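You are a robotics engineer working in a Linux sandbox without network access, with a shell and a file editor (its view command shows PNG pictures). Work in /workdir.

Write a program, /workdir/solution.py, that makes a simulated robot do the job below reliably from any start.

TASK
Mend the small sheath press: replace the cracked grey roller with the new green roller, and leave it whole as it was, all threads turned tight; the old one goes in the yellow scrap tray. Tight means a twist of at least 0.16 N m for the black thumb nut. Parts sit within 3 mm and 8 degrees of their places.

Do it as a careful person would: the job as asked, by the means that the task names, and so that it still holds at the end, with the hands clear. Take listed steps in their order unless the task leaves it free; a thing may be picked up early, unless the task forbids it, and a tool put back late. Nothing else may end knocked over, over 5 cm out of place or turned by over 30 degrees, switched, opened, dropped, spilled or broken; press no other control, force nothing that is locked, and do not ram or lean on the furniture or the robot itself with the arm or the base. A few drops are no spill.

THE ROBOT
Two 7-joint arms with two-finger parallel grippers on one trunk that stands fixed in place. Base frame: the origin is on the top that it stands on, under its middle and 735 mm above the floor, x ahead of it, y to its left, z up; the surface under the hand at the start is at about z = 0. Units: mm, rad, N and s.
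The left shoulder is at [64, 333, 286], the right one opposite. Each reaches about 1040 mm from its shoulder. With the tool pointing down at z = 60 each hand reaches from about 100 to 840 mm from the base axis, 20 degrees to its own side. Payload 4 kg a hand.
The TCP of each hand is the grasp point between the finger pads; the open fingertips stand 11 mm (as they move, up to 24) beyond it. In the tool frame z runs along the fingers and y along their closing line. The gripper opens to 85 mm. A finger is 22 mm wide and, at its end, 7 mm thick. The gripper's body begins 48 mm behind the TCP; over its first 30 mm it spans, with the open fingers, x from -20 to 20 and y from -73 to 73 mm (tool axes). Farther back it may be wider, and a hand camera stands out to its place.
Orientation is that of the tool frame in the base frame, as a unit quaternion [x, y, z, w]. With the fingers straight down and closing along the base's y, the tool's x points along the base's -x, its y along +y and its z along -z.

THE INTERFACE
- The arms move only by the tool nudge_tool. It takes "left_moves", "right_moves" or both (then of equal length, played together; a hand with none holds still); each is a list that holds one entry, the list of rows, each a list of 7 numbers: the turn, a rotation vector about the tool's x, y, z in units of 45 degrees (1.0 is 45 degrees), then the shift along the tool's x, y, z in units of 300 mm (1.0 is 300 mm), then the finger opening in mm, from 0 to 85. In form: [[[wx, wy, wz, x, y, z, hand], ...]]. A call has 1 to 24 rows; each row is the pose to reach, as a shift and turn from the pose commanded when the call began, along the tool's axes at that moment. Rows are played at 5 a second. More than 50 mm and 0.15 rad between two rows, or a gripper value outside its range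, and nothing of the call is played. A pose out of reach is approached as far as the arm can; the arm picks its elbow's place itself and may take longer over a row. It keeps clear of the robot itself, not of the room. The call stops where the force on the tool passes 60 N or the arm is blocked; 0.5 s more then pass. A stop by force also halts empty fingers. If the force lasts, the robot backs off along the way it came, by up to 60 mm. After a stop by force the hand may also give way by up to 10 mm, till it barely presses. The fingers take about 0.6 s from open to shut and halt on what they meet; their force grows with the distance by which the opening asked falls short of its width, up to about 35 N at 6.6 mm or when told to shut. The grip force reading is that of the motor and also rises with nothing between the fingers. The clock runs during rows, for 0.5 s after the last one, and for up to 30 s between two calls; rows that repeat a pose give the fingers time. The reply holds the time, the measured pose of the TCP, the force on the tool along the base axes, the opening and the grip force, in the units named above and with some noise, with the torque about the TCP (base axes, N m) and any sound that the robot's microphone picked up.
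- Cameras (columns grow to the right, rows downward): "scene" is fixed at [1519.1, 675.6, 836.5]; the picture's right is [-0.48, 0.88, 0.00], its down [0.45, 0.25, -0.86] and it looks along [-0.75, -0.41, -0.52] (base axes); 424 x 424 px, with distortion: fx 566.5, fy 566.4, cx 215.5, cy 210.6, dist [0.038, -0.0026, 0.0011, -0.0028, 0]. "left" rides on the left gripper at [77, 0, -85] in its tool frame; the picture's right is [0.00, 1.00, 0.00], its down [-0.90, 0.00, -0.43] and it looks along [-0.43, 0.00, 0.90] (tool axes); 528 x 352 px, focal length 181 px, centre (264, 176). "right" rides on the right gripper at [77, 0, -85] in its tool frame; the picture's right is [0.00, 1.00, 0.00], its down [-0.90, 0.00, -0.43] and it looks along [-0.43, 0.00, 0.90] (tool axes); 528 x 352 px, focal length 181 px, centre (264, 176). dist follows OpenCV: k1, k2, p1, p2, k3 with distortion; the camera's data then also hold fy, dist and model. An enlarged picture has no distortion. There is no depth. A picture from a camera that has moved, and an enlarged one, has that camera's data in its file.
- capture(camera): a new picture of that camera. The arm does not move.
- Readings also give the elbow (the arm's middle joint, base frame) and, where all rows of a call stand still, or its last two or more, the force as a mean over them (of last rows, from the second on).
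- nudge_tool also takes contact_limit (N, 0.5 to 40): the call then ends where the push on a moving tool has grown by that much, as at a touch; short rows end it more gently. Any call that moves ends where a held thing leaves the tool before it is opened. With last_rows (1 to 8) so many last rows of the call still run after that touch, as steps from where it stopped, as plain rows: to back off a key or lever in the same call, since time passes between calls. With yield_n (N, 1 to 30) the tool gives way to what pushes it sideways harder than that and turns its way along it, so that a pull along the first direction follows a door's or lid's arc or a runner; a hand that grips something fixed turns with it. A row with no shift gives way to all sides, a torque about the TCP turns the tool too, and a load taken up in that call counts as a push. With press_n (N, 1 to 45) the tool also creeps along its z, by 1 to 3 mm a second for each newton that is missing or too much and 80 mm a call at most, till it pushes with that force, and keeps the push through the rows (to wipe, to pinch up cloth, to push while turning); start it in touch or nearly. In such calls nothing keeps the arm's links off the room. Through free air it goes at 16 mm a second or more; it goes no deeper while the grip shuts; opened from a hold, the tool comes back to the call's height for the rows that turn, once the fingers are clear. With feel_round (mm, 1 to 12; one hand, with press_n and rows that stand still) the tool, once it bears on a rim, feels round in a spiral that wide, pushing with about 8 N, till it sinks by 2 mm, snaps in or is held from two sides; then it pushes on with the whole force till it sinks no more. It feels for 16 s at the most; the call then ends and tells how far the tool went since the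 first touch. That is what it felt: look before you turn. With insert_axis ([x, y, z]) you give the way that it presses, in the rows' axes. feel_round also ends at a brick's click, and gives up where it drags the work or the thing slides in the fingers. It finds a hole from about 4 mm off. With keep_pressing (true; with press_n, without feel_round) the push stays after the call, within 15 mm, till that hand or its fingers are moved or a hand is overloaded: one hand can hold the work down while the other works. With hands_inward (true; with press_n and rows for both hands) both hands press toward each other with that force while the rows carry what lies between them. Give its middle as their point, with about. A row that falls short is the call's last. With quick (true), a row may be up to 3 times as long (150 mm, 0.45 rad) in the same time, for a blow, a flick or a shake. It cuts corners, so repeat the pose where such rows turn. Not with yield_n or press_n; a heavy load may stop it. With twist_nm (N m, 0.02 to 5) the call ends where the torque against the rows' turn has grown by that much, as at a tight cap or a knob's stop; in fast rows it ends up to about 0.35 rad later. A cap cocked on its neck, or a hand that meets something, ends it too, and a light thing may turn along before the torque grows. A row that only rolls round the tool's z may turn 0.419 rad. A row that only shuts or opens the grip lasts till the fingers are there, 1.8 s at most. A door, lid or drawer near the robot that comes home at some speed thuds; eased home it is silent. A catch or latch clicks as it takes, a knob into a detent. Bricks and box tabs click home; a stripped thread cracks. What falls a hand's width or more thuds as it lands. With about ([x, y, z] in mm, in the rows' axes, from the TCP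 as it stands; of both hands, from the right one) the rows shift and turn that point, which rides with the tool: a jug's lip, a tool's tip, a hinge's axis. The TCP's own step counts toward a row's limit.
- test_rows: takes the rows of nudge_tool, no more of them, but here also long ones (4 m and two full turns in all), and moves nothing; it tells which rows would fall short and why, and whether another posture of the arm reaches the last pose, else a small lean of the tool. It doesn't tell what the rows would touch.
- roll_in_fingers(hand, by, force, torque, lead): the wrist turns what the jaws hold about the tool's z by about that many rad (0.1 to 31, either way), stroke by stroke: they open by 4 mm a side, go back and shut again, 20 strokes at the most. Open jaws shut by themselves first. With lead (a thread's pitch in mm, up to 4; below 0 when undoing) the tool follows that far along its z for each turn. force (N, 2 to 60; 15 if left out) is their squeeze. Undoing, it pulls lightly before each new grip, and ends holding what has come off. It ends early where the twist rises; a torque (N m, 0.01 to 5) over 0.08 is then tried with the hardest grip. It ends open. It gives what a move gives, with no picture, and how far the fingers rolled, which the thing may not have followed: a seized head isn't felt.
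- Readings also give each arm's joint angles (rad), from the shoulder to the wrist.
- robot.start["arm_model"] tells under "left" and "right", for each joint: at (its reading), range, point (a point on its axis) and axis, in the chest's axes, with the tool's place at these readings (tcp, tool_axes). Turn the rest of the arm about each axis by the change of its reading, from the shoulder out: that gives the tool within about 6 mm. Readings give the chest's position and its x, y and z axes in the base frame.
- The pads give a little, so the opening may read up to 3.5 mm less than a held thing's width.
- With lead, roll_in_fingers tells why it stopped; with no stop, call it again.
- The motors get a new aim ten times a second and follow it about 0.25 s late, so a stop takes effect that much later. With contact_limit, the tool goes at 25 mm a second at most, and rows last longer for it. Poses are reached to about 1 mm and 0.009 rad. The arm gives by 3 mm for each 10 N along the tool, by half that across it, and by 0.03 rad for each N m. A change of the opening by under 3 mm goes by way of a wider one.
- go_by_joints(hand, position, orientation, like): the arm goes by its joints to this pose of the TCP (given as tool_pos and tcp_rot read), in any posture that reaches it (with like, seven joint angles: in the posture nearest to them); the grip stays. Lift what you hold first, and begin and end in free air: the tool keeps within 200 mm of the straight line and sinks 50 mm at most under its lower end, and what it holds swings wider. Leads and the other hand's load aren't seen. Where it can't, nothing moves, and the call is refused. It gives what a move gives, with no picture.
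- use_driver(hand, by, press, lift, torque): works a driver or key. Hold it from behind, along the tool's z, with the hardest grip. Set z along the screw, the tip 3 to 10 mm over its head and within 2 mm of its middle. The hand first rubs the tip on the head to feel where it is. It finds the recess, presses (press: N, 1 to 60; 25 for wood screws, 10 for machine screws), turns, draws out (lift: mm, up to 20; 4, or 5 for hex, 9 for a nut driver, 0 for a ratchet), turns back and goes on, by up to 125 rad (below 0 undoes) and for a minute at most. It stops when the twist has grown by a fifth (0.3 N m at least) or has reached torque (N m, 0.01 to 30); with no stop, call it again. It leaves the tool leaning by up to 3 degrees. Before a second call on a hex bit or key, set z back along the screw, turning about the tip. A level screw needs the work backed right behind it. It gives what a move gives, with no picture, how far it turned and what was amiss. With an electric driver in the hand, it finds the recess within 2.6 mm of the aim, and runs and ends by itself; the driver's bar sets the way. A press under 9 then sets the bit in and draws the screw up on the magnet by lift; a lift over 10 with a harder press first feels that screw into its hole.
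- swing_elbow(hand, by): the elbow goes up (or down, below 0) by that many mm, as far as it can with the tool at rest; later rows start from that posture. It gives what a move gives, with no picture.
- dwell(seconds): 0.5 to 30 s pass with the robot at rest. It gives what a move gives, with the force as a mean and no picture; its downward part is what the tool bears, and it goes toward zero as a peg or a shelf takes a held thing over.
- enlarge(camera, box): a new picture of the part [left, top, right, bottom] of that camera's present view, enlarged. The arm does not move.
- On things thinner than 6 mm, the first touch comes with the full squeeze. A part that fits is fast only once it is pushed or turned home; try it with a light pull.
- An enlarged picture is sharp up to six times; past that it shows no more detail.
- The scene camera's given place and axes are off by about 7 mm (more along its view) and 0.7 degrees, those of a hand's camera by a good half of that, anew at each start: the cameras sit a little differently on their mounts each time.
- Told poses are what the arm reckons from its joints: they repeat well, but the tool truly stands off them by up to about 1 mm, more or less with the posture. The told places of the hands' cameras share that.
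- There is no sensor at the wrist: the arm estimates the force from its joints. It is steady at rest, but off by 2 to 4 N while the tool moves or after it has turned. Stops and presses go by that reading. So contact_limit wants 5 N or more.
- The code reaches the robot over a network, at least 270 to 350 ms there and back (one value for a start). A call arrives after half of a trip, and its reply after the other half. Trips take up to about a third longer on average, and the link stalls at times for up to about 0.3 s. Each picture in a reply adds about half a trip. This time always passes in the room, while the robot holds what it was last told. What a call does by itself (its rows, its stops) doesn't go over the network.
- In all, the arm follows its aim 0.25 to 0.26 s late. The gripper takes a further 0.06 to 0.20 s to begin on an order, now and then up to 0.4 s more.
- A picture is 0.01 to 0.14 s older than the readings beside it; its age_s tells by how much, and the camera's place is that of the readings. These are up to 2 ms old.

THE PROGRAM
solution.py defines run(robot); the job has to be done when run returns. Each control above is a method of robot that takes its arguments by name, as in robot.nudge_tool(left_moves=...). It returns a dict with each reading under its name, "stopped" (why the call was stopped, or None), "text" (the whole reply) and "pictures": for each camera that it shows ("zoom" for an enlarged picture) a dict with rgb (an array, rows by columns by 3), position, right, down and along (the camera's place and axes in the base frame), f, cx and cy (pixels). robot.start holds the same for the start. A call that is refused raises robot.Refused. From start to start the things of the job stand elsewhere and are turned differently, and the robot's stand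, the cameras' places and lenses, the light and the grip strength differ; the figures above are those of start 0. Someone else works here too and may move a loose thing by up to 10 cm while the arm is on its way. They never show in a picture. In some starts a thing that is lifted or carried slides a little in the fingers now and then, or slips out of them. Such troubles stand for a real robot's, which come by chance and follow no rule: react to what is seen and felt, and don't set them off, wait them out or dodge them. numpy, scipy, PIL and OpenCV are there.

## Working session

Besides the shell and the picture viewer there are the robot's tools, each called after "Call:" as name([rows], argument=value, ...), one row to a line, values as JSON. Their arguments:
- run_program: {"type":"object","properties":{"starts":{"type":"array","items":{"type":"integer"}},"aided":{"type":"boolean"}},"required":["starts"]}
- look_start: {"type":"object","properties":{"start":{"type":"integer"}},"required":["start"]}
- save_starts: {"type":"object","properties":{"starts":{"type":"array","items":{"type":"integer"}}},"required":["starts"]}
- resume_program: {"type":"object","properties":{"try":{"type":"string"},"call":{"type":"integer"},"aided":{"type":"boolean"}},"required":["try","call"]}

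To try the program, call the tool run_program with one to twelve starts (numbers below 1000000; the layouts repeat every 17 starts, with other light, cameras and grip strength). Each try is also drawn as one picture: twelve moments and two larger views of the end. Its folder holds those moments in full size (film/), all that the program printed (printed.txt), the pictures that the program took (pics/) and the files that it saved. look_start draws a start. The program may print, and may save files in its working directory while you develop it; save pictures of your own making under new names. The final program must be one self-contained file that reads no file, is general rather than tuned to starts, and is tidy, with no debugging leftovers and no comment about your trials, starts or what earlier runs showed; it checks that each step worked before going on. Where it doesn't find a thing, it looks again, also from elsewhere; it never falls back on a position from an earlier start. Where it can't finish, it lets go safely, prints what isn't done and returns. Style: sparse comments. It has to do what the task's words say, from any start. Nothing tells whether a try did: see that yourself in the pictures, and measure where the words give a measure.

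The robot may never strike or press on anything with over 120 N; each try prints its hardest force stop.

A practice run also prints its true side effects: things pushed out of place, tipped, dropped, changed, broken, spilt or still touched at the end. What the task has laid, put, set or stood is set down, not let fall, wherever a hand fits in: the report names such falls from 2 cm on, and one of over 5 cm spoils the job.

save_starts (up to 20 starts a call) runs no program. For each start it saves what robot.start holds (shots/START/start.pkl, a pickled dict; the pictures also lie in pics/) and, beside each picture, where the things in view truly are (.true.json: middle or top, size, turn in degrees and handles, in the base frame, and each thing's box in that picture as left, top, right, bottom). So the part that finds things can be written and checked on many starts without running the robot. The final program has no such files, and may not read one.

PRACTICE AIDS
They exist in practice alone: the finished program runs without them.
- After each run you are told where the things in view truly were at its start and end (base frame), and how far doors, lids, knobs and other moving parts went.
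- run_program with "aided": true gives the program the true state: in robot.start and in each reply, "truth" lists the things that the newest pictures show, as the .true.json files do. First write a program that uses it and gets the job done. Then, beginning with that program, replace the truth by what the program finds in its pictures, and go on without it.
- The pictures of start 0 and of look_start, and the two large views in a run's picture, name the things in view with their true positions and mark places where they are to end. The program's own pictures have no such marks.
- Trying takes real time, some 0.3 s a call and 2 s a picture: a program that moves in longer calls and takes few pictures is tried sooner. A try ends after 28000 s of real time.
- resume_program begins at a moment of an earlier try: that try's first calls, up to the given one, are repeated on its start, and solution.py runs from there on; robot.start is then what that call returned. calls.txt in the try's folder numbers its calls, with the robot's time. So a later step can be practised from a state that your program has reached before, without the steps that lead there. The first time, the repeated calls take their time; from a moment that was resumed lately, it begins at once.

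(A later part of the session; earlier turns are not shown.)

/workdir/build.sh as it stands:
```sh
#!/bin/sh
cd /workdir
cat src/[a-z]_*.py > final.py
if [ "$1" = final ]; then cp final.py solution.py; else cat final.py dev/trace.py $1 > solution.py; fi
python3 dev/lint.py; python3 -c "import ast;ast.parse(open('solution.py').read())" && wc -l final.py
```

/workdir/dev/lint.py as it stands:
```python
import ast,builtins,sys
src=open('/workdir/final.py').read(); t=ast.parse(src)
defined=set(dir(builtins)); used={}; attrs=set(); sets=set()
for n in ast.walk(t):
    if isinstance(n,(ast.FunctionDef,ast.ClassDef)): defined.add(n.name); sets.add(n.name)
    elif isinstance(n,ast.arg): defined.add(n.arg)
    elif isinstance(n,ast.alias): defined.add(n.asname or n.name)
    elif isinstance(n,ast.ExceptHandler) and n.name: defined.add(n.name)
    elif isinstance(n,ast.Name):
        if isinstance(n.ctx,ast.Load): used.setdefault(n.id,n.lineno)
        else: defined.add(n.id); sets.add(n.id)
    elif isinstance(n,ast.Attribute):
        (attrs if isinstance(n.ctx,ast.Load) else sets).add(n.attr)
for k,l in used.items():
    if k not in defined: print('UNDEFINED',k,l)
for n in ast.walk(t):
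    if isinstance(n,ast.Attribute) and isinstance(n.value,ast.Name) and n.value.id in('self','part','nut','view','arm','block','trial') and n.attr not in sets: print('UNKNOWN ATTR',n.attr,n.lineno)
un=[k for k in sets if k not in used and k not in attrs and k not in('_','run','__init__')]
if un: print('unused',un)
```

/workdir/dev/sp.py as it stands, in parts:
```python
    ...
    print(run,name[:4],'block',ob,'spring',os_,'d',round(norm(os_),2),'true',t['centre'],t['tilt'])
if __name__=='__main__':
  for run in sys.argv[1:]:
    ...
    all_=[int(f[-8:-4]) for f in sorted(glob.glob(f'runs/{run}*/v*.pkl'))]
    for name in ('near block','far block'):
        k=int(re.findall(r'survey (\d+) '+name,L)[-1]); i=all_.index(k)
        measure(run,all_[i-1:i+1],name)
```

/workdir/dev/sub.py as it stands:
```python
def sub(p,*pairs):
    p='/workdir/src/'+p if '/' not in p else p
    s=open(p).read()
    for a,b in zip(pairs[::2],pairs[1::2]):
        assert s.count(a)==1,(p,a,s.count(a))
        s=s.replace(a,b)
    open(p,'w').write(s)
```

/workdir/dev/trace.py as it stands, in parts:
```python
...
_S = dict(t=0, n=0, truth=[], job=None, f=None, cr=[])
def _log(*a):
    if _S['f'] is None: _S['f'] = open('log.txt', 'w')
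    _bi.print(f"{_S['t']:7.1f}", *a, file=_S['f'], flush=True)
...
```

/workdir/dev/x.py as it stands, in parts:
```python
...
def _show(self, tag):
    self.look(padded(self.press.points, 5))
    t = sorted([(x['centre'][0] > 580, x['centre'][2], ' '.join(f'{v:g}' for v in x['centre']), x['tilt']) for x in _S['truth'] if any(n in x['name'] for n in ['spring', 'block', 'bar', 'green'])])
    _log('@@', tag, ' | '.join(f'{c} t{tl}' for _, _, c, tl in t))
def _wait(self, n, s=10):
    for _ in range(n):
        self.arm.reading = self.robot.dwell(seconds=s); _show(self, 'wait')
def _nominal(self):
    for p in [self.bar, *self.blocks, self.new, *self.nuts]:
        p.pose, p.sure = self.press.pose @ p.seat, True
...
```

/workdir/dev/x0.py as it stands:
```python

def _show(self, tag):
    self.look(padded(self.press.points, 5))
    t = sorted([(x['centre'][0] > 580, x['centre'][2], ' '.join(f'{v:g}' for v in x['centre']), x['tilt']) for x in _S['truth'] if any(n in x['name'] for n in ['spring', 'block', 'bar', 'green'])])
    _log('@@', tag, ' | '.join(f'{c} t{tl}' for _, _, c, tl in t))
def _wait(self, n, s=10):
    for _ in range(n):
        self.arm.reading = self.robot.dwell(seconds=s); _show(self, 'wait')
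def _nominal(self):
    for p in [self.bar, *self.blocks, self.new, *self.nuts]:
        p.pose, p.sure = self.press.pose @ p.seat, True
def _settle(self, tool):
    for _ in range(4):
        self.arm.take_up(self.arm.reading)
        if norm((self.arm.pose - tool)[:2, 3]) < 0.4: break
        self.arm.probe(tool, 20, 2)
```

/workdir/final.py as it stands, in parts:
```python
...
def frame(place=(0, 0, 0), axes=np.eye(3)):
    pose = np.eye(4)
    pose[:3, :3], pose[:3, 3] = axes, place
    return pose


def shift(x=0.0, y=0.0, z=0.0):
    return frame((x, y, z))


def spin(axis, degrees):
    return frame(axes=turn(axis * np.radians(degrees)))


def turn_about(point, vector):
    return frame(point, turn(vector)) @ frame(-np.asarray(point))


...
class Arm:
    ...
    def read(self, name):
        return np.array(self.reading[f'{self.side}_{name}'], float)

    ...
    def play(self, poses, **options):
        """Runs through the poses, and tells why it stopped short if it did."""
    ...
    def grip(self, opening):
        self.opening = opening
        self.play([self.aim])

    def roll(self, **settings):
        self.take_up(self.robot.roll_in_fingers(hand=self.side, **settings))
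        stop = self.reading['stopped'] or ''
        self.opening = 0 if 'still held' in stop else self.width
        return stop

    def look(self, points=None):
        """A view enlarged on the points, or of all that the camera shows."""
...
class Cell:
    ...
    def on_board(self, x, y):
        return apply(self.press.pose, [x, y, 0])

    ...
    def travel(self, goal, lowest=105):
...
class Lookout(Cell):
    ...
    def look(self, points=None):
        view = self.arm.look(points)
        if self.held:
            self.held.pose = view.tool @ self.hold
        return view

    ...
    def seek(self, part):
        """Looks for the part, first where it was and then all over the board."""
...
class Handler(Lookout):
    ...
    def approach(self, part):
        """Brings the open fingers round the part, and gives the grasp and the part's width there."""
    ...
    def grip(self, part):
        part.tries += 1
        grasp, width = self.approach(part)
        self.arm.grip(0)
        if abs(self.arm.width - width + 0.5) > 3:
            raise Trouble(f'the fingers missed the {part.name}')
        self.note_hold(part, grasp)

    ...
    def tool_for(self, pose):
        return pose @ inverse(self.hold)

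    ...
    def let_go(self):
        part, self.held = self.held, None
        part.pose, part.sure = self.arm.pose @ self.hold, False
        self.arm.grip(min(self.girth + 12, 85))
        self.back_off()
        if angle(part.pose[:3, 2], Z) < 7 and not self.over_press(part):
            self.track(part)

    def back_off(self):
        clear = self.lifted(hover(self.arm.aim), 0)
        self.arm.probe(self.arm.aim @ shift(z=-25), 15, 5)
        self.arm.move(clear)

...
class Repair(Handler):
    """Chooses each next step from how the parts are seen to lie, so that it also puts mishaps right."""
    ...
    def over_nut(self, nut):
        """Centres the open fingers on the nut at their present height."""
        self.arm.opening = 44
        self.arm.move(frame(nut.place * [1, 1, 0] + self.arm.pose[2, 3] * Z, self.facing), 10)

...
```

```bash
cd /workdir; W=170 ./lg 026_start16; python3 dev/sp.py 026_start16
```

```text
 1779.6 1 nudge 12 [579.4 177.8 290. 0. 0.2 0.1] F [0.0, 0.4, -0.2] w 84.7 
 1779.6 @@ start 580 179 108 t5 | 503 177 138 t4 | 503 176 153 t4 | 580 178 168 t4 | 658 177 138 t4 | 658 176 153 t4
 1779.6 plan [0. 0. 0.] [0. 0. 38.2 0. 0. -0.] (np.float64(31.8), 16) 0.0
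 1781.6 3 nudge 3 [501. 178.1 215.6 0.1 -0.1 0.2] F [0.0, -0.3, -1.0] w 47.6 
 1781.6 track 4 near block None [501.5 177.6 117.3 -0.1 -0. -0.] true [503.0, 177.0, 138.0] 180.0 tilt 4 (0) err [-1.5 0.6 0.5]
 1783.2 5 nudge 1 [501.6 177.8 190.1 0. 0.2 0.1] F [-0.1, -0.3, 0.4] w 47.6 
 1785.9 6 nudge 9 {'cl': 10} [501.8 177.4 155.3 0. 0.1 0.1] F [-0.3, -0.8, -1.7] w 47.6 
 1788.7 7 nudge 1 [501.6 177.5 154.8 0. 0.1 -0.] F [-1.6, 0.6, -1.2] w 31.9 
 1788.7 @@ gripped 580 179 108 t6 | 503 178 139 t1 | 503 177 154 t1 | 580 179 169 t1 | 658 177 138 t3 | 658 176 153 t3
 1788.7 @@ centred 580 179 108 t6 | 503 178 139 t1 | 503 177 154 t1 | 580 179 169 t1 | 658 177 138 t4 | 658 176 153 t4
 1791.8 10 nudge 1 [501.7 177.7 155. 0. 0.1 -0.] F [-0.6, -0.7, -0.9] w 44.4 
 1793.8 11 nudge 6 {'cl': 15} [501.5 177.4 180.3 0. 0. -0.1] F [0.9, 0.0, -0.5] w 44.4 
 1794.9 12 nudge 1 [501.4 177.7 216.2 0. -0.1 -0.1] F [-1.1, -1.2, -0.4] w 44.4 
 1794.9 @@ released 580 179 108 t8 | 503 178 138 t2 | 503 176 153 t2 | 580 178 168 t2 | 658 178 138 t2 | 658 179 153 t2
 1794.9 plan [0. 0. 0.] [0. 0. 38.2 0. 0. -0.] (np.float64(31.8), 16) 0.0
 1797.2 14 nudge 4 [657.1 176.8 214.7 -0. 0.2 -0.1] F [-0.4, -1.5, 0.0] w 48.4 
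 1797.2 track 15 far block None [657.5 177.5 117.3 -0.1 -0. -0.] true [658.0, 178.0, 138.0] 180.0 tilt 2 (0) err [-0.5 -0.5 0.5]
 1798.8 16 nudge 1 [658. 177.7 191. 0. 0. -0.] F [-0.3, -0.6, 1.0] w 48.4 
 1801.5 17 nudge 9 {'cl': 10} [657.9 177.4 155.6 0. 0.1 -0.] F [0.4, 0.6, -1.1] w 48.4 
 1803.4 18 nudge 1 [658. 177.5 156. -0. 0.1 -0.1] F [2.4, 1.3, -1.9] w 31.9 
 1803.4 @@ gripped 503 178 139 t1 | 503 177 154 t1 | 581 179 108 t8 | 658 178 139 t1 | 658 178 154 t1 | 581 178 169 t1
 1805.0 20 nudge 1 {'cl': 20} [657.3 176.1 156. -0.1 -0.2 3.8] F [1.8, -1.9, 3.4] w 31.9 
 1806.1 21 nudge 1 {'cl': 20} [656.9 176.1 155.9 -0.3 0.1 3.8] F [-0.7, -2.8, 4.2] w 31.9 
 1807.2 22 nudge 1 {'cl': 20} [657. 176. 155.9 -0.2 0.2 4.] F [-0.8, -4.4, 4.2] w 31.9 
 1808.2 23 nudge 1 {'cl': 20} [656.8 176. 155.9 -0. -0.2 4.] F [-2.4, -4.7, 3.6] w 31.9 
 1808.2 @@ centred 580 179 108 t7 | 502 177 139 t3 | 502 176 154 t3 | 580 178 169 t3 | 657 177 139 t5 | 657 177 154 t4
 1810.8 25 nudge 1 [656.8 176.2 155.8 -0.2 0. 3.8] F [-1.0, 0.7, -0.9] w 44.4 
 1812.9 26 nudge 5 {'cl': 15} [658.4 178.5 178.9 0.3 -0.4 4.6] F [-0.6, 1.3, 1.7] w 44.4 
 1814.2 27 nudge 1 [657.9 177.9 213.9 0.4 -0.4 4.6] F [0.2, 0.3, 1.5] w 44.4 
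 1814.2 @@ released 580 179 108 t6 | 502 177 138 t3 | 502 176 153 t3 | 580 178 168 t3 | 658 177 138 t3 | 657 177 153 t3
 1816.3 29 nudge 3 [578.8 179.5 290.4 -0. -0.5 0.6] F [1.5, 0.8, 0.6] w 44.4 
 1816.3 @@ away 580 179 108 t6 | 502 177 138 t3 | 502 176 153 t3 | 580 178 168 t3 | 658 177 138 t3 | 657 177 153 t3
 1832.7 31 dwell 0 {'seconds': 15} [579.2 179.3 290. -0. -0.3 0.6] F [1.6, 0.2, -0.6] w 44.4 
 1832.7 @@ wait 580 179 108 t6 | 502 177 138 t3 | 502 176 153 t3 | 580 178 168 t3 | 658 177 138 t3 | 657 177 153 t3
 1849.1 33 dwell 0 {'seconds': 15} [579.2 179.3 290. -0. -0.3 0.6] F [1.7, 0.2, -0.2] w 44.4 
 1849.1 @@ wait 580 179 108 t6 | 502 177 138 t3 | 502 176 153 t3 | 580 178 168 t3 | 658 177 138 t3 | 657 177 153 t3
 1865.4 35 dwell 0 {'seconds': 15} [579.2 179.3 290. -0. -0.5 0.5] F [1.1, 0.3, 0.0] w 44.4 
 1865.4 @@ wait 580 179 108 t6 | 502 177 138 t3 | 502 176 153 t3 | 580 178 168 t3 | 658 177 138 t3 | 657 177 153 t3
 1881.9 37 dwell 0 {'seconds': 15} [579.2 179.3 290. -0. -0.5 0.5] F [0.2, 0.1, -0.5] w 44.4 
 1881.9 @@ wait 580 179 108 t6 | 502 177 138 t3 | 502 176 153 t3 | 580 178 168 t3 | 658 177 138 t3 | 657 177 153 t3
 1885.9 39 nudge 12 [501.6 117.9 267.5 -89.9 0.1 0.2] F [-0.4, -1.1, 0.8] w 85.3 
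 1891.8 41 nudge 22 [501.8 227.6 267.8 74.9 0.1 -0.2] F [0.0, -0.9, 1.4] w 85.3 
 1893.0 42 nudge 2 [502. 237.5 267.7 90.2 0.2 0.] F [-1.3, -1.9, 2.6] w 85.3 
 1893.0 survey 43 near block True [0.85, 0.82] [501.5 178.4 117.9 0.3 0. 3.3] true [502.0, 177.0, 138.0] 180.0 tilt 3 (3) err [-0.5 0.2 1.1] 1.1
 1900.0 44 nudge 22 [643.6 126.6 267.5 -75.2 0. 0.] F [-1.7, -0.6, 0.7] w 85.3 
 1901.2 45 nudge 2 [657. 117.4 268.2 -90.1 -0.1 0.1] F [-1.4, -0.1, 2.0] w 85.3 
 1907.2 47 nudge 22 [656.9 227. 268.7 75.1 -0.2 -0.1] F [-1.1, -1.2, 0.4] w 85.3 
 1908.5 48 nudge 2 [656.1 237.6 268.4 89.8 -0.2 -0.1] F [-1.4, -2.4, 0.4] w 85.3 
 1908.5 survey 49 far block True [0.87, 0.86] [657.1 178.2 117.8 -0.2 0.3 2.5] true [658.0, 177.0, 138.0] 180.0 tilt 3 (2) err [-0.9 0.3 1.] 1.1
 1911.0 50 nudge 1 [656.8 236.8 310.5 89.8 -0.2 -0.1] F [-1.3, 0.0, -0.7] w 85.3 
 1911.0 ## The press is mended.
 1911.0 cpu 3.79832412
026_start16 near block [-0.21  0.07 -0.08  0.34  0.02  3.08] spring [-0.26 -1.73 -0.13] d 1.75 true [502.0, 176.0, 153.0] 3
026_start16 far  block [-0.79  0.09 -0.12 -0.21  0.49  3.14] spring [-0.66 -0.89 -0.12] d 1.11 true [657.0, 177.0, 153.0] 3
```

```bash
cd /workdir; cat > dev/x1.py <<'E'
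def _nuts(self, tag):
    self.look()
    _log('@@', tag, [(x['centre'], x['yaw']) for x in _S['truth'] if 'nut' in x['name']], [(x['centre'], x['tilt']) for x in _S['truth'] if 'spring' in x['name']])
def _work(self):
    _nominal(self)
    arm = self.arm
    for nut in self.nuts[::-1]:
        self.approach(nut); _nuts(self, 'open')
        arm.grip(0); arm.grip(0)
        arm.reading = self.robot.dwell(seconds=1)
        _log('T0', arm.read('ft_torque') * 100)
        start = arm.aim
        for deg in (1, 2, 3, 4, 6, 8):
            arm.play([start @ spin(Z, deg)] * 3)
            _log('T', deg, arm.read('ft_torque') * 100); _nuts(self, deg)
            if abs(arm.read('ft_torque')[2]) > 0.33: break
        arm.play([start] * 2); arm.grip(44); self.over_nut(nut); _nuts(self, 'after')
        self.back_off()
    nut = self.nuts[1]
    self.approach(nut)
    for torque in (0.3, 0.4, 0.5, 0.65, 0.8):
        arm.roll(by=6, lead=nut.pitch, torque=torque); self.over_nut(nut); _nuts(self, torque)
    self.back_off()
Repair.work = _work
E
cat dev/resume.py dev/x0.py dev/x1.py > dev/x.py; ./build.sh dev/x.py
```

```text
1641 final.py
```

Call:
resume_program(try="022_start16", call=578, aided=true)

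```text
start 16: the program ran to its end; ended at 1987 s after 68 calls; force stops 0; side effects: none; picture: runs/027_start16/film.png
truly, at the start (base frame, mm): green roller middle [909.0, 139.0, 32.0], turned 110.0 degrees; brass bearing block middle [658.0, 179.0, 139.0], turned 180.0 degrees; red rubber spring middle [658.0, 179.0, 154.0], turned -180.0 degrees; brass bearing block middle [502.0, 179.0, 138.0], turned -180.0 degrees; red rubber spring middle [502.0, 179.0, 153.0], turned -180.0 degrees; top bar middle [580.0, 179.0, 168.0], turned 180.0 degrees; black thumb nut middle [695.0, 179.0, 182.0], turned -180.0 degrees; black thumb nut middle [465.0, 179.0, 182.0], turned -180.0 degrees; cracked grey roller middle [580.0, 178.0, 108.0], turned 180.0 degrees; mangle scrap top [265.0, 169.0, 16.0], turned 180.0 degrees; sheath press leaflet middle [671.0, -117.0, 133.0], turned 170.0 degrees; small sheath press crank middle [567.0, 178.0, 66.0], turned to 12.6 degrees (shut 0.0, open 360.0); small sheath press middle [580.0, 191.0, 98.0], turned -180.0 degrees
truly, at the end (base frame, mm): green roller middle [580.0, 179.0, 108.0], turned 180.0 degrees; brass bearing block middle [658.0, 177.0, 138.0], turned 180.0 degrees; red rubber spring middle [658.0, 176.0, 153.0], turned -163.0 degrees; brass bearing block middle [502.0, 178.0, 138.0], turned 180.0 degrees; red rubber spring middle [502.0, 176.0, 153.0], turned -155.0 degrees; top bar middle [580.0, 178.0, 168.0], turned 180.0 degrees; black thumb nut middle [695.0, 178.0, 182.0], turned 140.0 degrees; black thumb nut middle [465.0, 179.0, 182.0], turned 45.0 degrees; cracked grey roller middle [265.0, 162.0, 36.0], turned -90.0 degrees; mangle scrap top [265.0, 168.0, 16.0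], turned 180.0 degrees; small sheath press crank middle [567.0, 179.0, 70.0], turned to 203.4 degrees (shut 0.0, open 360.0); small sheath press middle [580.0, 191.0, 98.0], turned 180.0 degrees; repair work board middle [565.0, 211.0, 17.0], turned 180.0 degrees; sheath press leaflet middle [671.0, -117.0, 133.0], turned 170.0 degrees
truly, parts that move: small sheath press crank turns from 0 (shut) to 360 (open) degrees: 12.6 at the start, 12.6 to 319.3 on the way, 203.4 at the end
1986 The press is mended.
```

```bash
cd /workdir; W=260 ./lg 027_start16
```

```text
 0.0 plan [0. 0. 0.] [0. 0. 18.5 0. 0. -0.] (np.float64(29.5), 16) 0.1
 1779.7 1 nudge 13 [694.9 177.9 258.8 0.2 0.3 0.1] F [0.1, -1.0, -0.3] w 45.5 
 1779.7 track 2 far nut 0.83 [694.6 178.1 182.4 -0.1 0.1 0.] true [695.0, 178.0, 182.0] 142.0 tilt 0 (0) err [-0.4 0.1 0.4]
 1781.6 3 nudge 1 [694.2 178.6 235.9 -0.2 -0.1 -0.2] F [-0.1, -0.3, -0.7] w 45.5 
 1784.3 4 nudge 9 {'cl': 10} [694.3 178.7 200.6 -0.2 -0. -0.2] F [-0.3, -0.5, -0.2] w 45.5 
 1784.3 @@ open [([695.0, 178.0, 182.0], 142.0), ([465.0, 178.0, 182.0], 41.0)] [([658.0, 176.0, 153.0], 4), ([503.0, 176.0, 153.0], 4)]
 1786.3 6 nudge 1 [694. 178.1 199.8 -0.2 0.3 -0.] F [-2.5, -1.1, -1.7] w 29.6 
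 1787.3 7 nudge 1 [694. 178.1 199.8 -0.3 0.3 -0.] F [-2.9, -1.3, -1.7] w 29.6 
 1789.1 8 dwell 0 {'seconds': 1} [694.1 178.1 199.8 -0.3 0.3 -0.] F [-2.6, -1.5, -1.7] w 29.6 
 1789.1 T0 [-4. 9. 3.]
 1791.4 9 nudge 3 [694. 178.1 199.7 -0.3 0.2 0.1] F [-0.2, -0.7, -2.6] w 29.6 
 1791.4 T 1 [-27. 10. 22.]
 1791.4 @@ 1 [([695.0, 178.0, 182.0], 142.0), ([465.0, 178.0, 182.0], 41.0)] [([658.0, 176.0, 153.0], 3), ([502.0, 176.0, 153.0], 3)]
 1793.3 11 nudge 3 [694. 178.1 199.7 -1.5 0.2 -0.] F [-0.6, -1.2, -3.6] w 29.6 
 1793.3 T 2 [0. 8. 24.]
 1793.3 @@ 2 [([695.0, 178.0, 182.0], 141.0), ([465.0, 178.0, 182.0], 41.0)] [([658.0, 176.0, 153.0], 3), ([502.0, 176.0, 153.0], 3)]
 1795.3 13 nudge 3 [694. 178.1 199.7 -2.5 0.2 -0.] F [-0.9, -1.2, -3.7] w 29.6 
 1795.3 T 3 [2. 2. 38.]
 1795.3 @@ 3 [([695.0, 178.0, 182.0], 140.0), ([465.0, 178.0, 182.0], 41.0)] [([658.0, 176.0, 153.0], 3), ([502.0, 176.0, 153.0], 3)]
 1797.2 15 nudge 2 [694. 178. 199.7 -0.6 0. 0.2] F [-1.0, -1.1, -4.3] w 29.6 
 1799.2 16 nudge 1 [694. 178. 199.5 0.1 -0. 0.2] F [-0.6, -0.7, -1.4] w 44.1 
 1800.3 17 nudge 1 [694.2 178.3 199. 0.1 -0. 0.2] F [-0.5, -1.1, -1.2] w 44.4 
 1800.3 @@ after [([695.0, 178.0, 182.0], 141.0), ([465.0, 178.0, 182.0], 41.0)] [([658.0, 176.0, 153.0], 4), ([502.0, 176.0, 153.0], 4)]
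 1802.6 19 nudge 5 {'cl': 15} [694.3 178. 224. 0.1 -0.1 0.2] F [1.1, 0.5, 0.6] w 44.4 
 1803.8 20 nudge 1 [684.3 180.5 258.9 0.1 -0.1 0.2] F [0.0, 1.0, 1.5] w 44.4 
 1803.8 plan [0. 0. 0.] [0. 0. 18.5 0. 0. -0.] (np.float64(29.5), 16) 0.0
 1806.6 21 nudge 5 [464.7 177.7 259.9 -0.3 0.1 -0.] F [1.3, 1.8, 2.8] w 46.1 
 1806.6 track 22 near nut 0.86 [464.5 178.2 182.4 -0.1 0.1 -0.] true [465.0, 178.0, 182.0] 41.0 tilt 0 (0) err [-0.5 0.2 0.4]
 1809.1 23 nudge 1 [464.6 178.4 236.3 -0.3 0.1 -0.] F [0.9, 1.2, 0.4] w 46.1 
 1811.7 24 nudge 9 {'cl': 10} [464.6 179.1 200.6 0.1 0.1 0.] F [-0.2, -0.3, 1.3] w 46.1 
 1811.7 @@ open [([695.0, 178.0, 182.0], 141.0), ([465.0, 178.0, 182.0], 41.0)] [([658.0, 176.0, 153.0], 4), ([502.0, 176.0, 153.0], 4)]
 1814.2 26 nudge 1 [464.7 178.3 201.2 0.1 0. -0.1] F [-0.4, -2.0, 1.9] w 29.3 
 1815.2 27 nudge 1 [464.7 178.4 201.2 0.1 0. -0.1] F [-0.2, -2.2, 1.6] w 29.3 
 1817.1 28 dwell 0 {'seconds': 1} [464.7 178.4 201.2 0.1 0. -0.1] F [-0.4, -1.9, 1.8] w 29.3 
 1817.1 T0 [-17. -6. -1.]
 1818.5 29 nudge 3 [464.8 178.4 201.2 -0.6 -0. -0.1] F [-0.4, -0.9, 1.3] w 29.3 
 1818.5 T 1 [-9. -10. 17.]
 1818.5 @@ 1 [([695.0, 178.0, 182.0], 141.0), ([465.0, 179.0, 182.0], 41.0)] [([659.0, 176.0, 153.0], 3), ([502.0, 176.0, 153.0], 4)]
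 1820.5 31 nudge 3 [464.8 178.4 201.2 -1.7 -0. -0.1] F [-0.2, 0.4, 0.9] w 29.3 
 1820.5 T 2 [-13. -5. 21.]
 1820.5 @@ 2 [([695.0, 178.0, 182.0], 141.0), ([465.0, 179.0, 182.0], 41.0)] [([659.0, 176.0, 153.0], 4), ([502.0, 176.0, 153.0], 4)]
 1822.6 33 nudge 3 [464.8 178.4 201.2 -2.6 -0. -0.1] F [-0.7, 0.2, 0.9] w 29.3 
 1822.6 T 3 [-14. -9. 20.]
 1822.6 @@ 3 [([695.0, 178.0, 182.0], 141.0), ([465.0, 179.0, 182.0], 41.0)] [([659.0, 176.0, 153.0], 4), ([502.0, 176.0, 153.0], 4)]
 1824.5 35 nudge 3 [464.8 178.4 201.2 -3.7 -0. -0.1] F [-0.1, 0.3, 0.5] w 29.3 
 1824.5 T 4 [-17. 3. 18.]
 1824.5 @@ 4 [([695.0, 178.0, 182.0], 141.0), ([465.0, 179.0, 182.0], 40.0)] [([659.0, 176.0, 153.0], 4), ([502.0, 176.0, 153.0], 4)]
 1826.5 37 nudge 3 [464.8 178.4 201.2 -5.5 -0. -0.1] F [-0.8, -0.7, 0.8] w 29.3 
 1826.5 T 6 [1. -7. 22.]
 1826.5 @@ 6 [([695.0, 178.0, 182.0], 141.0), ([465.0, 179.0, 182.0], 39.0)] [([659.0, 176.0, 153.0], 3), ([502.0, 176.0, 153.0], 3)]
 1828.5 39 nudge 3 [464.9 178.4 201.2 -7.2 -0. -0.1] F [-0.5, -1.5, 1.7] w 28.7 
 1828.5 T 8 [11. -7. 36.]
 1828.5 @@ 8 [([695.0, 178.0, 182.0], 141.0), ([465.0, 179.0, 182.0], 39.0)] [([659.0, 176.0, 153.0], 4), ([503.0, 176.0, 153.0], 4)]
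 1830.3 41 nudge 2 [464.9 178.4 201.3 -0.7 -0.1 -0.1] F [0.4, -0.9, 0.5] w 28.7 
 1831.5 42 nudge 1 [464.9 178.4 201.2 -0.2 -0.1 -0.1] F [0.2, -1.1, 0.3] w 44.1 
 1832.5 43 nudge 1 [464.9 178.4 201.2 -0.2 -0.1 -0.1] F [0.2, -1.1, 0.1] w 44.1 
 1832.5 @@ after [([695.0, 178.0, 182.0], 141.0), ([465.0, 179.0, 182.0], 45.0)] [([659.0, 176.0, 153.0], 4), ([503.0, 176.0, 153.0], 4)]
 1834.9 45 nudge 5 {'cl': 15} [464.7 179.1 226.5 -0.2 -0.1 -0.1] F [0.3, -0.9, 1.3] w 44.1 
 1836.0 46 nudge 1 [464.2 178.8 261.7 -0.2 -0.2 -0.1] F [0.4, 1.1, 1.7] w 44.1 
 1836.0 plan [0. 0. 0.] [0. 0. 18.5 0. 0. -0.] (np.float64(29.5), 16) 0.0
 1838.4 47 nudge 6 [694.5 178.7 260.5 -0.2 0.1 0.2] F [-0.1, 0.5, 2.2] w 46.1 
 1838.4 track 48 far nut 0.83 [694.5 178.2 182.6 -0.1 0.1 0.1] true [695.0, 178.0, 182.0] 141.0 tilt 0 (0) err [-0.5 0.2 0.6]
 1840.1 49 nudge 1 [694.6 178.6 236.4 -0.2 0. 0.2] F [0.4, 1.0, 1.7] w 46.1 
 1842.8 50 nudge 9 {'cl': 10} [695.1 179.2 200.8 -0.2 0. 0.2] F [0.3, -1.3, -0.3] w 46.1 
 1854.9 51 roll_ 0 {'by': 6, 'lead': 1.25, 'torque': 0.3} [695.3 178. 201.5 -5.8 -0.1 0.1] F [-0.8, 0.9, -1.4] w 43.5 the twist at the wrist rose to the torque asked for fingers rolled: 0.035 strokes: 2
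 1856.0 52 nudge 1 [694.1 178.6 201.2 -0.1 -0.1 0.1] F [-1.8, -1.3, -0.6] w 43.5 
 1856.0 @@ 0.3 [([695.0, 178.0, 182.0], 142.0), ([465.0, 179.0, 182.0], 45.0)] [([658.0, 176.0, 153.0], 4), ([502.0, 176.0, 153.0], 4)]
 1868.5 54 roll_ 0 {'by': 6, 'lead': 1.25, 'torque': 0.4} [694.5 178.2 201.6 -8.6 -0.1 0.] F [-1.3, -0.1, -0.6] w 44.7 the twist at the wrist rose to the torque asked for fingers rolled: 0.035 strokes: 2
 1869.8 55 nudge 2 [694.6 178.5 201.2 -0.2 -0.1 0.] F [-1.0, -0.9, -1.1] w 44.7 
 1869.8 @@ 0.4 [([695.0, 178.0, 182.0], 141.0), ([465.0, 179.0, 182.0], 45.0)] [([659.0, 176.0, 153.0], 4), ([502.0, 176.0, 153.0], 4)]
 1884.2 57 roll_ 0 {'by': 6, 'lead': 1.25, 'torque': 0.5} [694. 178.5 201.2 -27.8 -0.3 0.2] F [-1.2, -1.4, -1.3] w 44.1 the twist at the wrist rose to the torque asked for fingers rolled: 0.297 strokes: 2
 1885.9 58 nudge 4 [694.6 178.5 201.2 -0. -0.3 0.1] F [-0.8, -0.8, 0.5] w 44.1 
 1885.9 @@ 0.5 [([695.0, 178.0, 182.0], 140.0), ([465.0, 179.0, 182.0], 45.0)] [([658.0, 175.0, 153.0], 4), ([502.0, 176.0, 153.0], 4)]
 1947.1 60 roll_ 0 {'by': 6, 'lead': 1.25, 'torque': 0.65} [694.9 177.2 201.1 80. -0.3 0.] F [-1.8, -1.7, 1.1] w 43.5 the twist at the wrist rose to the torque asked for fingers rolled: 5.341 strokes: 7
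 1950.1 61 nudge 11 [693.8 178.4 201.3 -0.2 0.1 -0.2] F [-1.0, -0.6, 0.5] w 43.5 
 1950.1 @@ 0.65 [([695.0, 178.0, 182.0], 140.0), ([465.0, 179.0, 182.0], 45.0)] [([658.0, 175.0, 153.0], 4), ([502.0, 176.0, 153.0], 4)]
 1976.3 63 roll_ 0 {'by': 6, 'lead': 1.25, 'torque': 0.8} [695. 178.2 200.6 -162.9 -0.3 0.2] F [-2.9, -3.2, 0.9] w 43.5 fingers rolled: 6.004 strokes: 3
 1981.6 64 nudge 22 [694.2 178.1 200.3 0.2 0.1 0.2] F [-0.7, -0.6, -0.6] w 43.5 
 1981.6 @@ 0.8 [([695.0, 178.0, 182.0], 140.0), ([465.0, 179.0, 182.0], 45.0)] [([658.0, 176.0, 153.0], 3), ([502.0, 176.0, 153.0], 3)]
 1984.2 66 nudge 6 {'cl': 15} [694.6 178.3 226.3 0. 0. 0.2] F [-0.6, -1.0, -2.1] w 43.5 
 1985.2 67 nudge 1 [684.4 180.5 260.3 0. 0.1 0.2] F [-0.6, -0.1, -1.1] w 43.5 
 1986.5 68 nudge 2 [660.2 186.4 311.2 0. 0.1 0.2] F [-0.2, -1.1, 2.1] w 43.5 
 1986.5 ## The press is mended.
 1986.5 cpu 2.456708099
```

```bash
cd /workdir; cat > dev/x1.py <<'E'
def _work(self):
    _nominal(self)
    arm = self.arm
    self.travel(frame(self.on_board(0, 0) + 280 * Z, self.facing)); _show(self, 'start')
    start = arm.aim
    for deg in (1, 2, 4, 8):
        arm.play([start @ spin(Z, deg)] * 3); _log('T', deg, arm.read('ft_torque') * 100)
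    arm.play([start])
    lean = np.radians(3.5) * X
    for block in self.blocks:
        block.pose = self.press.pose @ block.seat @ shift(y=-1.2)
        self.grip(block); _show(self, 'gripped')
        for y in (0, 1, 2, 3):
            arm.play([self.tool_for(self.press.pose @ block.seat @ shift(y=y) @ turn_about(0 * Z, lean))] * 3); _show(self, y)
        self.let_go(); _show(self, 'released')
    self.travel(frame(self.on_board(0, 0) + 280 * Z, self.facing)); _show(self, 'away')
    _wait(self, 2, 25)
    for block in self.blocks: self.seek(block)
    nut = self.nuts[0]
    self.approach(nut)
    arm.roll(by=-2, lead=-nut.pitch, force=30); self.over_nut(nut)
    for torque in (0.1, 0.16, 0.22, 0.3, 0.4, 0.5):
        arm.roll(by=4, lead=nut.pitch, torque=torque); self.over_nut(nut); self.look()
        _log('@@', torque, [(x['centre'], x['yaw']) for x in _S['truth'] if 'nut' in x['name']])
    self.back_off(); _show(self, 'end')
Repair.work = _work
E
cat dev/resume.py dev/x0.py dev/x1.py > dev/x.py; ./build.sh dev/x.py
```

```text
1641 final.py
```

Call:
resume_program(try="022_start16", call=578, aided=true)

```text
start 16: the program ran to its end; ended at 2031 s after 88 calls; force stops 0; side effects: none; picture: runs/028_start16/film.png
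truly, at the start (base frame, mm): green roller middle [909.0, 139.0, 32.0], turned 110.0 degrees; brass bearing block middle [658.0, 179.0, 139.0], turned 180.0 degrees; red rubber spring middle [658.0, 179.0, 154.0], turned -180.0 degrees; brass bearing block middle [502.0, 179.0, 138.0], turned -180.0 degrees; red rubber spring middle [502.0, 179.0, 153.0], turned -180.0 degrees; top bar middle [580.0, 179.0, 168.0], turned 180.0 degrees; black thumb nut middle [695.0, 179.0, 182.0], turned -180.0 degrees; black thumb nut middle [465.0, 179.0, 182.0], turned -180.0 degrees; cracked grey roller middle [580.0, 178.0, 108.0], turned 180.0 degrees; mangle scrap top [265.0, 169.0, 16.0], turned 180.0 degrees; sheath press leaflet middle [671.0, -117.0, 133.0], turned 170.0 degrees; small sheath press crank middle [567.0, 178.0, 66.0], turned to 12.6 degrees (shut 0.0, open 360.0); small sheath press middle [580.0, 191.0, 98.0], turned -180.0 degrees
truly, at the end (base frame, mm): green roller middle [580.0, 179.0, 108.0], turned -180.0 degrees; brass bearing block middle [658.0, 177.0, 138.0], turned -180.0 degrees; red rubber spring middle [658.0, 176.0, 153.0], turned -164.0 degrees; brass bearing block middle [502.0, 177.0, 138.0], turned -180.0 degrees; red rubber spring middle [502.0, 176.0, 153.0], turned -154.0 degrees; top bar middle [579.0, 178.0, 168.0], turned -180.0 degrees; black thumb nut middle [695.0, 179.0, 182.0], turned 142.0 degrees; black thumb nut middle [465.0, 179.0, 182.0], turned 39.0 degrees; cracked grey roller middle [265.0, 162.0, 36.0], turned -90.0 degrees; mangle scrap top [265.0, 168.0, 16.0], turned 180.0 degrees; small sheath press crank middle [567.0, 180.0, 67.0], turned to 301.0 degrees (shut 0.0, open 360.0); small sheath press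 middle [580.0, 191.0, 98.0], turned -180.0 degrees; repair work board middle [565.0, 211.0, 17.0], turned 180.0 degrees; yellow scrap tray middle [265.0, 168.0, 27.0], turned 180.0 degrees; sheath press leaflet middle [671.0, -117.0, 133.0], turned 170.0 degrees
truly, parts that move: small sheath press crank turns from 0 (shut) to 360 (open) degrees: 12.6 at the start, 12.6 to 319.3 on the way, 301 at the end
2031 The press is mended.
```

```bash
cd /workdir; W=230 ./lg 028_start16; python3 dev/sp.py 028_start16
```

```text
 1779.3 1 nudge 12 [579.7 177.8 290.8 0. 0.1 0.2] F [-0.1, 0.9, 0.7] w 84.7 
 1779.3 @@ start 580 179 108 t5 | 503 177 138 t4 | 503 176 153 t4 | 580 178 168 t4 | 658 177 138 t4 | 658 176 153 t4
 1781.3 3 nudge 3 [579.5 177.6 290.3 -0.8 0.1 0.1] F [0.2, 0.5, 0.1] w 84.7 
 1781.3 T 1 [-5. 0. 4.]
 1782.7 4 nudge 3 [579.3 177.7 290.4 -1.8 0.1 0.1] F [0.0, -0.3, -0.3] w 84.7 
 1782.7 T 2 [3. -6. 6.]
 1784.2 5 nudge 3 [579.4 177.9 290.5 -3.8 0.1 0.1] F [0.8, -0.3, -1.0] w 84.7 
 1784.2 T 4 [2. 4. -2.]
 1785.6 6 nudge 3 [579.3 177.6 290.8 -7.8 0.1 0.1] F [-0.3, -0.7, -0.6] w 84.7 
 1785.6 T 8 [7. -15. -4.]
 1786.6 7 nudge 1 [579.4 178.1 290.5 -0.1 0.1 0.1] F [-0.9, -1.5, 0.9] w 84.7 
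 1786.6 plan [0. 0. 0.] [0. 0. 38.2 0. 0. -0.] (np.float64(31.8), 16) 0.0
 1788.2 8 nudge 3 [501.5 176.8 215.6 -0.1 -0.1 0.2] F [-0.4, -1.4, 1.0] w 47.6 
 1788.2 track 9 near block None [501.5 177.1 117.3 -0.1 -0. -0.] true [503.0, 177.0, 138.0] 180.0 tilt 4 (0) err [-1.5 0.1 0.5]
 1789.8 10 nudge 1 [501.5 177.2 190.1 -0.1 0.1 0.1] F [-1.0, -0.5, 1.7] w 47.6 
 1792.4 11 nudge 9 {'cl': 10} [501.1 176.8 155.2 -0.1 0.1 0.1] F [0.7, 0.0, 0.5] w 47.6 
 1793.9 12 nudge 1 [501.1 177.3 155.5 -0.1 0. 0.2] F [1.1, 1.1, -0.3] w 32.5 
 1793.9 @@ gripped 580 179 108 t6 | 502 177 139 t3 | 502 176 154 t3 | 580 178 169 t3 | 658 177 138 t3 | 658 176 153 t3
 1795.9 14 nudge 3 [501.3 175.8 155.2 0. 0.1 3.4] F [2.5, 1.2, 5.6] w 31.9 
 1795.9 @@ 0 580 179 108 t6 | 502 177 138 t5 | 502 175 154 t3 | 580 178 169 t3 | 658 177 138 t3 | 658 176 153 t3
 1797.9 16 nudge 3 [501.5 176.2 155.3 0. 0. 3.3] F [1.1, -1.2, -1.3] w 31.9 
 1797.9 @@ 1 580 179 108 t5 | 503 177 138 t5 | 503 176 153 t4 | 658 177 138 t4 | 658 175 153 t4 | 581 178 169 t4
 1800.0 18 nudge 3 [501.6 176.3 155.3 -0.1 0. 3.2] F [0.7, -2.9, -1.6] w 31.9 
 1800.0 @@ 2 580 179 108 t4 | 503 178 138 t5 | 503 176 153 t5 | 658 177 138 t4 | 658 175 153 t4 | 581 178 169 t4
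 1801.9 20 nudge 3 [501.7 176.9 154.8 -0.1 0.1 3.2] F [1.4, -3.0, -3.9] w 31.9 
 1801.9 @@ 3 580 179 108 t5 | 503 178 139 t3 | 503 177 154 t3 | 580 178 169 t3 | 658 178 139 t3 | 658 176 154 t3
 1803.7 22 nudge 1 [500.9 179.3 155.1 -0.1 0. 3.2] F [2.4, 0.1, -3.9] w 45.2 
 1805.6 23 nudge 5 {'cl': 15} [501.6 177.7 180. -0.1 0. 3.2] F [0.0, 0.1, 2.2] w 45.2 
 1806.7 24 nudge 1 [501.4 176.8 214.8 -0.1 0. 3.1] F [-0.5, 0.1, 3.8] w 45.2 
 1806.7 @@ released 580 179 108 t6 | 502 178 138 t3 | 502 176 153 t3 | 580 178 168 t3 | 658 177 138 t3 | 659 176 153 t3
 1806.7 plan [0. 0. 0.] [0. 0. 38.2 0. 0. -0.] (np.float64(31.8), 16) 0.0
 1808.8 26 nudge 4 [657.6 177.7 214.2 0.1 0.2 0.1] F [-1.1, 0.4, 1.3] w 48.4 
 1808.8 track 27 far block None [657.5 177. 117.3 -0.1 -0. -0.] true [658.0, 177.0, 138.0] -180.0 tilt 3 (0) err [-0.5 -0. 0.5]
 1810.5 28 nudge 1 [657.2 176.9 190.8 0.1 -0.1 -0.] F [-2.2, -1.0, 2.7] w 48.4 
 1813.1 29 nudge 9 {'cl': 10} [657.1 176.9 154.7 0.1 0. -0.1] F [-0.5, 0.6, 1.9] w 48.4 
 1814.6 30 nudge 1 [657.4 177.3 154.6 0.1 -0.1 -0.] F [1.0, 2.5, 1.1] w 31.9 
 1814.6 @@ gripped 580 179 108 t6 | 503 178 139 t2 | 503 177 153 t2 | 658 178 139 t2 | 659 177 154 t2 | 581 178 169 t2
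 1816.6 32 nudge 3 [657.3 176.1 154.4 0. 0. 3.4] F [2.4, 3.3, 0.7] w 31.9 
 1816.6 @@ 0 580 179 108 t7 | 502 178 139 t2 | 503 177 154 t2 | 580 178 169 t2 | 658 177 139 t5 | 659 176 154 t2
 1818.5 34 nudge 3 [657. 176.5 154.5 0. 0.1 3.1] F [2.0, 0.1, 0.5] w 31.9 
 1818.5 @@ 1 580 179 108 t8 | 502 178 139 t2 | 502 177 154 t2 | 580 178 169 t3 | 658 177 139 t5 | 658 176 154 t3
 1820.6 36 nudge 3 [657. 176.6 154.9 -0.1 0. 3.1] F [3.1, -1.3, -0.9] w 31.9 
 1820.6 @@ 2 580 179 108 t7 | 502 178 139 t2 | 502 176 154 t2 | 580 178 169 t3 | 658 178 139 t5 | 658 176 154 t4
 1822.6 38 nudge 3 [657.1 176.7 155. -0.1 0.1 3.] F [0.7, -2.7, -0.4] w 31.9 
 1822.6 @@ 3 580 179 108 t7 | 502 177 139 t2 | 502 176 154 t2 | 580 178 169 t3 | 658 178 139 t5 | 658 176 154 t4
 1824.5 40 nudge 1 [657.1 179.5 154.9 -0.1 0.1 3.7] F [2.0, 0.7, -0.6] w 44.4 
 1826.4 41 nudge 5 {'cl': 15} [657.5 177.6 179.9 -0.1 0. 3.7] F [-0.8, -2.0, 0.2] w 44.4 
 1827.4 42 nudge 1 [656.9 177.3 214.6 -0.1 0.1 3.7] F [-1.2, -0.2, 0.0] w 44.4 
 1827.4 @@ released 580 179 108 t6 | 502 178 139 t3 | 502 176 154 t3 | 580 178 169 t3 | 658 177 139 t3 | 658 176 154 t3
 1829.7 44 nudge 3 [578.6 178.8 291.1 -0.1 -0.1 -0.2] F [-1.3, -0.9, 0.6] w 44.4 
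 1829.7 @@ away 580 179 108 t6 | 502 178 139 t3 | 502 176 154 t3 | 580 178 169 t3 | 658 177 139 t3 | 658 176 154 t3
 1856.1 46 dwell 0 {'seconds': 25} [579.3 178.3 290.5 -0.1 -0.1 -0.2] F [-1.4, -1.0, 0.3] w 44.4 
 1856.1 @@ wait 580 179 108 t6 | 502 178 139 t3 | 502 176 154 t3 | 580 178 169 t3 | 658 177 139 t3 | 658 176 154 t3
 1882.5 48 dwell 0 {'seconds': 25} [579.3 178.3 290.5 -0.1 -0.1 -0.2] F [-2.2, -0.9, -0.4] w 44.4 
 1882.5 @@ wait 580 179 108 t6 | 502 178 139 t3 | 502 176 154 t3 | 580 178 169 t3 | 658 177 139 t3 | 658 176 154 t3
 1886.3 50 nudge 12 [501.1 117.8 267.1 -90. -0.1 0.1] F [-1.3, -0.7, 0.2] w 85.3 
 1892.2 52 nudge 22 [501.8 227.9 267.8 75. 0.2 -0.1] F [-0.5, -1.6, 0.4] w 85.3 
 1893.5 53 nudge 2 [501.6 237. 267.8 90.3 0.2 -0.1] F [-1.2, -0.8, 0.5] w 85.3 
 1893.5 survey 54 near block True [0.85, 0.84] [501.6 178.6 118. 0.1 -0.2 3.] true [502.0, 178.0, 139.0] 180.0 tilt 3 (3) err [-0.5 -0.5 0.2] 0.7
 1899.9 55 nudge 22 [644.5 127.3 267.9 -75.3 -0.1 -0.3] F [-2.4, -0.8, 0.5] w 85.3 
 1901.1 56 nudge 2 [656.4 117.5 267.6 -89.8 -0.1 -0.2] F [-3.3, -0.1, 1.8] w 85.3 
 1907.1 58 nudge 22 [657.6 228.1 268. 75. -0.1 0.2] F [-2.8, -1.5, 0.3] w 85.3 
 1908.4 59 nudge 2 [657.1 237.4 268.1 90.3 0.1 -0.1] F [-2.4, -2.4, 0.6] w 85.3 
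 1908.4 survey 60 far block True [0.89, 0.88] [656.9 178.3 118.2 -0.4 0.1 3.] true [658.0, 177.0, 139.0] 180.0 tilt 3 (3) err [-1.1 0.2 0.4] 0.7
 1908.4 plan [0. 0. 0.] [0. 0. 18.5 0. 0. -0.] (np.float64(29.5), 16) 0.0
 1913.0 61 nudge 12 [464.9 179. 260.8 -0.1 -0. -0.1] F [0.9, 0.5, 1.6] w 46.4 
 1913.0 track 62 near nut 0.86 [464.7 178.3 182.4 -0.1 0.1 -0.] true [465.0, 179.0, 182.0] 41.0 tilt 0 (0) err [-0.3 -0.7 0.4]
 1914.8 63 nudge 1 [464.8 178.6 235.7 -0. 0.2 -0.1] F [-0.3, -0.1, -0.5] w 46.4 
 1917.4 64 nudge 9 {'cl': 10} [464.6 178.1 200.1 -0. 0.2 -0.1] F [-0.2, -0.2, 1.7] w 46.4 
 1935.8 65 roll_ 0 {'by': -2, 'lead': -1.25, 'force': 30} [465.1 178.3 200.9 113.6 0.2 0.1] F [-1.3, -1.9, 1.9] w 44.1 fingers rolled: -2.007 strokes: 3
 1939.7 66 nudge 15 [464.3 177.9 201. 0.1 0.1 0.] F [-1.3, -0.8, 2.0] w 44.1 
 1955.4 67 roll_ 0 {'by': 4, 'lead': 1.25, 'torque': 0.1} [464.6 178.4 200.6 -43.3 0.1 0.2] F [-1.2, -0.4, 0.1] w 44.4 the twist at the wrist rose to the torque asked for fingers rolled: 1.676 strokes: 3
 1957.5 68 nudge 6 [465. 178.6 200.8 0. 0.2 -0.] F [-1.3, -0.3, 1.2] w 44.4 
 1957.5 @@ 0.1 [([695.0, 179.0, 182.0], 142.0), ([465.0, 178.0, 182.0], 55.0)]
 1969.7 70 roll_ 0 {'by': 4, 'lead': 1.25, 'torque': 0.16} [464.9 178.4 200.4 -1.9 0.2 -0.] F [-2.3, 0.2, 0.4] w 44.4 the twist at the wrist rose to the torque asked for fingers rolled: 0.017 strokes: 2
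 1970.8 71 nudge 1 [465. 178.7 200.3 -0.1 0.2 -0.] F [-2.6, -0.1, 0.3] w 44.4 
 1970.8 @@ 0.16 [([695.0, 179.0, 182.0], 142.0), ([465.0, 179.0, 182.0], 51.0)]
 1983.1 73 roll_ 0 {'by': 4, 'lead': 1.25, 'torque': 0.22} [464.9 178.3 199.9 -6.9 0.5 -0.1] F [-1.6, 0.5, -0.7] w 44.1 the twist at the wrist rose to the torque asked for fingers rolled: 0.035 strokes: 2
 1984.2 74 nudge 1 [464.5 178. 199.6 0.3 -0.2 -0.2] F [-0.8, -0.5, -2.3] w 44.1 
 1984.2 @@ 0.22 [([695.0, 179.0, 182.0], 142.0), ([465.0, 179.0, 182.0], 41.0)]
 1996.8 76 roll_ 0 {'by': 4, 'lead': 1.25, 'torque': 0.3} [464.6 178.3 199.4 -8. -0.1 -0.1] F [-0.9, -0.3, 1.1] w 44.1 the twist at the wrist rose to the torque asked for fingers rolled: 0.017 strokes: 2
 1998.0 77 nudge 2 [464.1 178.2 199.1 0.1 -0.1 -0.1] F [-0.8, -0.8, 1.7] w 44.1 
 1998.0 @@ 0.3 [([695.0, 179.0, 182.0], 142.0), ([465.0, 178.0, 182.0], 40.0)]
 2010.5 79 roll_ 0 {'by': 4, 'lead': 1.25, 'torque': 0.4} [464.5 178.3 199.1 -8.5 -0.1 0.] F [-1.9, -1.4, -0.6] w 44.1 the twist at the wrist rose to the torque asked for fingers rolled: 0.035 strokes: 2
 2011.7 80 nudge 2 [464.7 178.5 199.2 0. 0. -0.] F [-2.3, -0.4, -0.7] w 44.1 
 2011.7 @@ 0.4 [([695.0, 179.0, 182.0], 142.0), ([465.0, 178.0, 182.0], 39.0)]
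 2024.3 82 roll_ 0 {'by': 4, 'lead': 1.25, 'torque': 0.5} [465.3 178.2 199.1 -9.6 -0.1 0.] F [-1.0, 1.8, 2.3] w 44.1 the twist at the wrist rose to the torque asked for fingers rolled: 0.035 strokes: 2
 2025.5 83 nudge 2 [464. 178.5 199.2 0.2 -0.1 -0.1] F [-0.1, 2.8, 1.1] w 44.1 
 2025.5 @@ 0.5 [([695.0, 179.0, 182.0], 142.0), ([465.0, 179.0, 182.0], 39.0)]
 2028.2 85 nudge 6 {'cl': 15} [464.5 178.4 224.6 0.1 -0.1 -0.1] F [-1.5, -1.3, 1.2] w 44.1 
 2029.3 86 nudge 1 [464.2 178. 259.1 0.2 -0.1 -0.1] F [-0.3, -1.1, 0.4] w 44.1 
 2029.3 @@ end 580 179 108 t6 | 502 177 138 t4 | 502 176 153 t4 | 579 178 168 t4 | 658 177 138 t4 | 658 176 153 t4
 2031.0 88 nudge 2 [464.4 179. 312.2 0.1 -0.2 -0.1] F [0.7, -1.6, 0.0] w 44.1 
 2031.0 ## The press is mended.
 2031.0 cpu 3.384503887
028_start16 near block [-0.2   0.41 -0.13 -0.07 -0.23  3.77] spring [-0.54 -1.92 -0.21] d 2.01 true [502.0, 176.0, 154.0] 3
028_start16 far  block [-0.66  0.04 -0.09 -0.55  0.24  3.38] spring [-0.09 -1.74 -0.15] d 1.75 true [658.0, 176.0, 154.0] 3
```

```bash
cd /workdir; cat > dev/x1.py <<'E'
def _work(self):
    arm = self.arm
    _nominal(self)
    self.travel(frame(self.on_board(0, 0) + 280 * Z, self.facing)); _show(self, 'start')
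    for sign in (-1, 1, -1):
        _nominal(self)
        bar = self.bar
        self.grip(bar); _show(self, 'gripped')
        for deg in (2, 4):
            arm.play([self.tool_for(self.press.pose @ bar.seat @ turn_about(-12 * Z, sign * np.radians(deg) * X))] * 3); _show(self, deg)
        self.let_go(); _show(self, 'released')
        _nominal(self)
        for block in self.blocks: self.seek(block)
        _show(self, 'later')
Repair.work = _work
E
cat dev/resume.py dev/x0.py dev/x1.py > dev/x.py; ./build.sh dev/x.py
python3 - <<'E'
exec(open('/workdir/dev/sub.py').read())
sub('/workdir/dev/sp.py', """    for name in ('near block','far block'):
        k=int(re.findall(r'survey (\\d+) '+name,L)[-1]); i=all_.index(k)
""", """    for k,name in re.findall(r'survey (\\d+) (\\w+ block)',L)[-N:]:
        i=all_.index(int(k))
""", "if __name__=='__main__':", "import os\nN=int(os.environ.get('N',2))\nif __name__=='__main__':")
E
```

```text
1641 final.py
```

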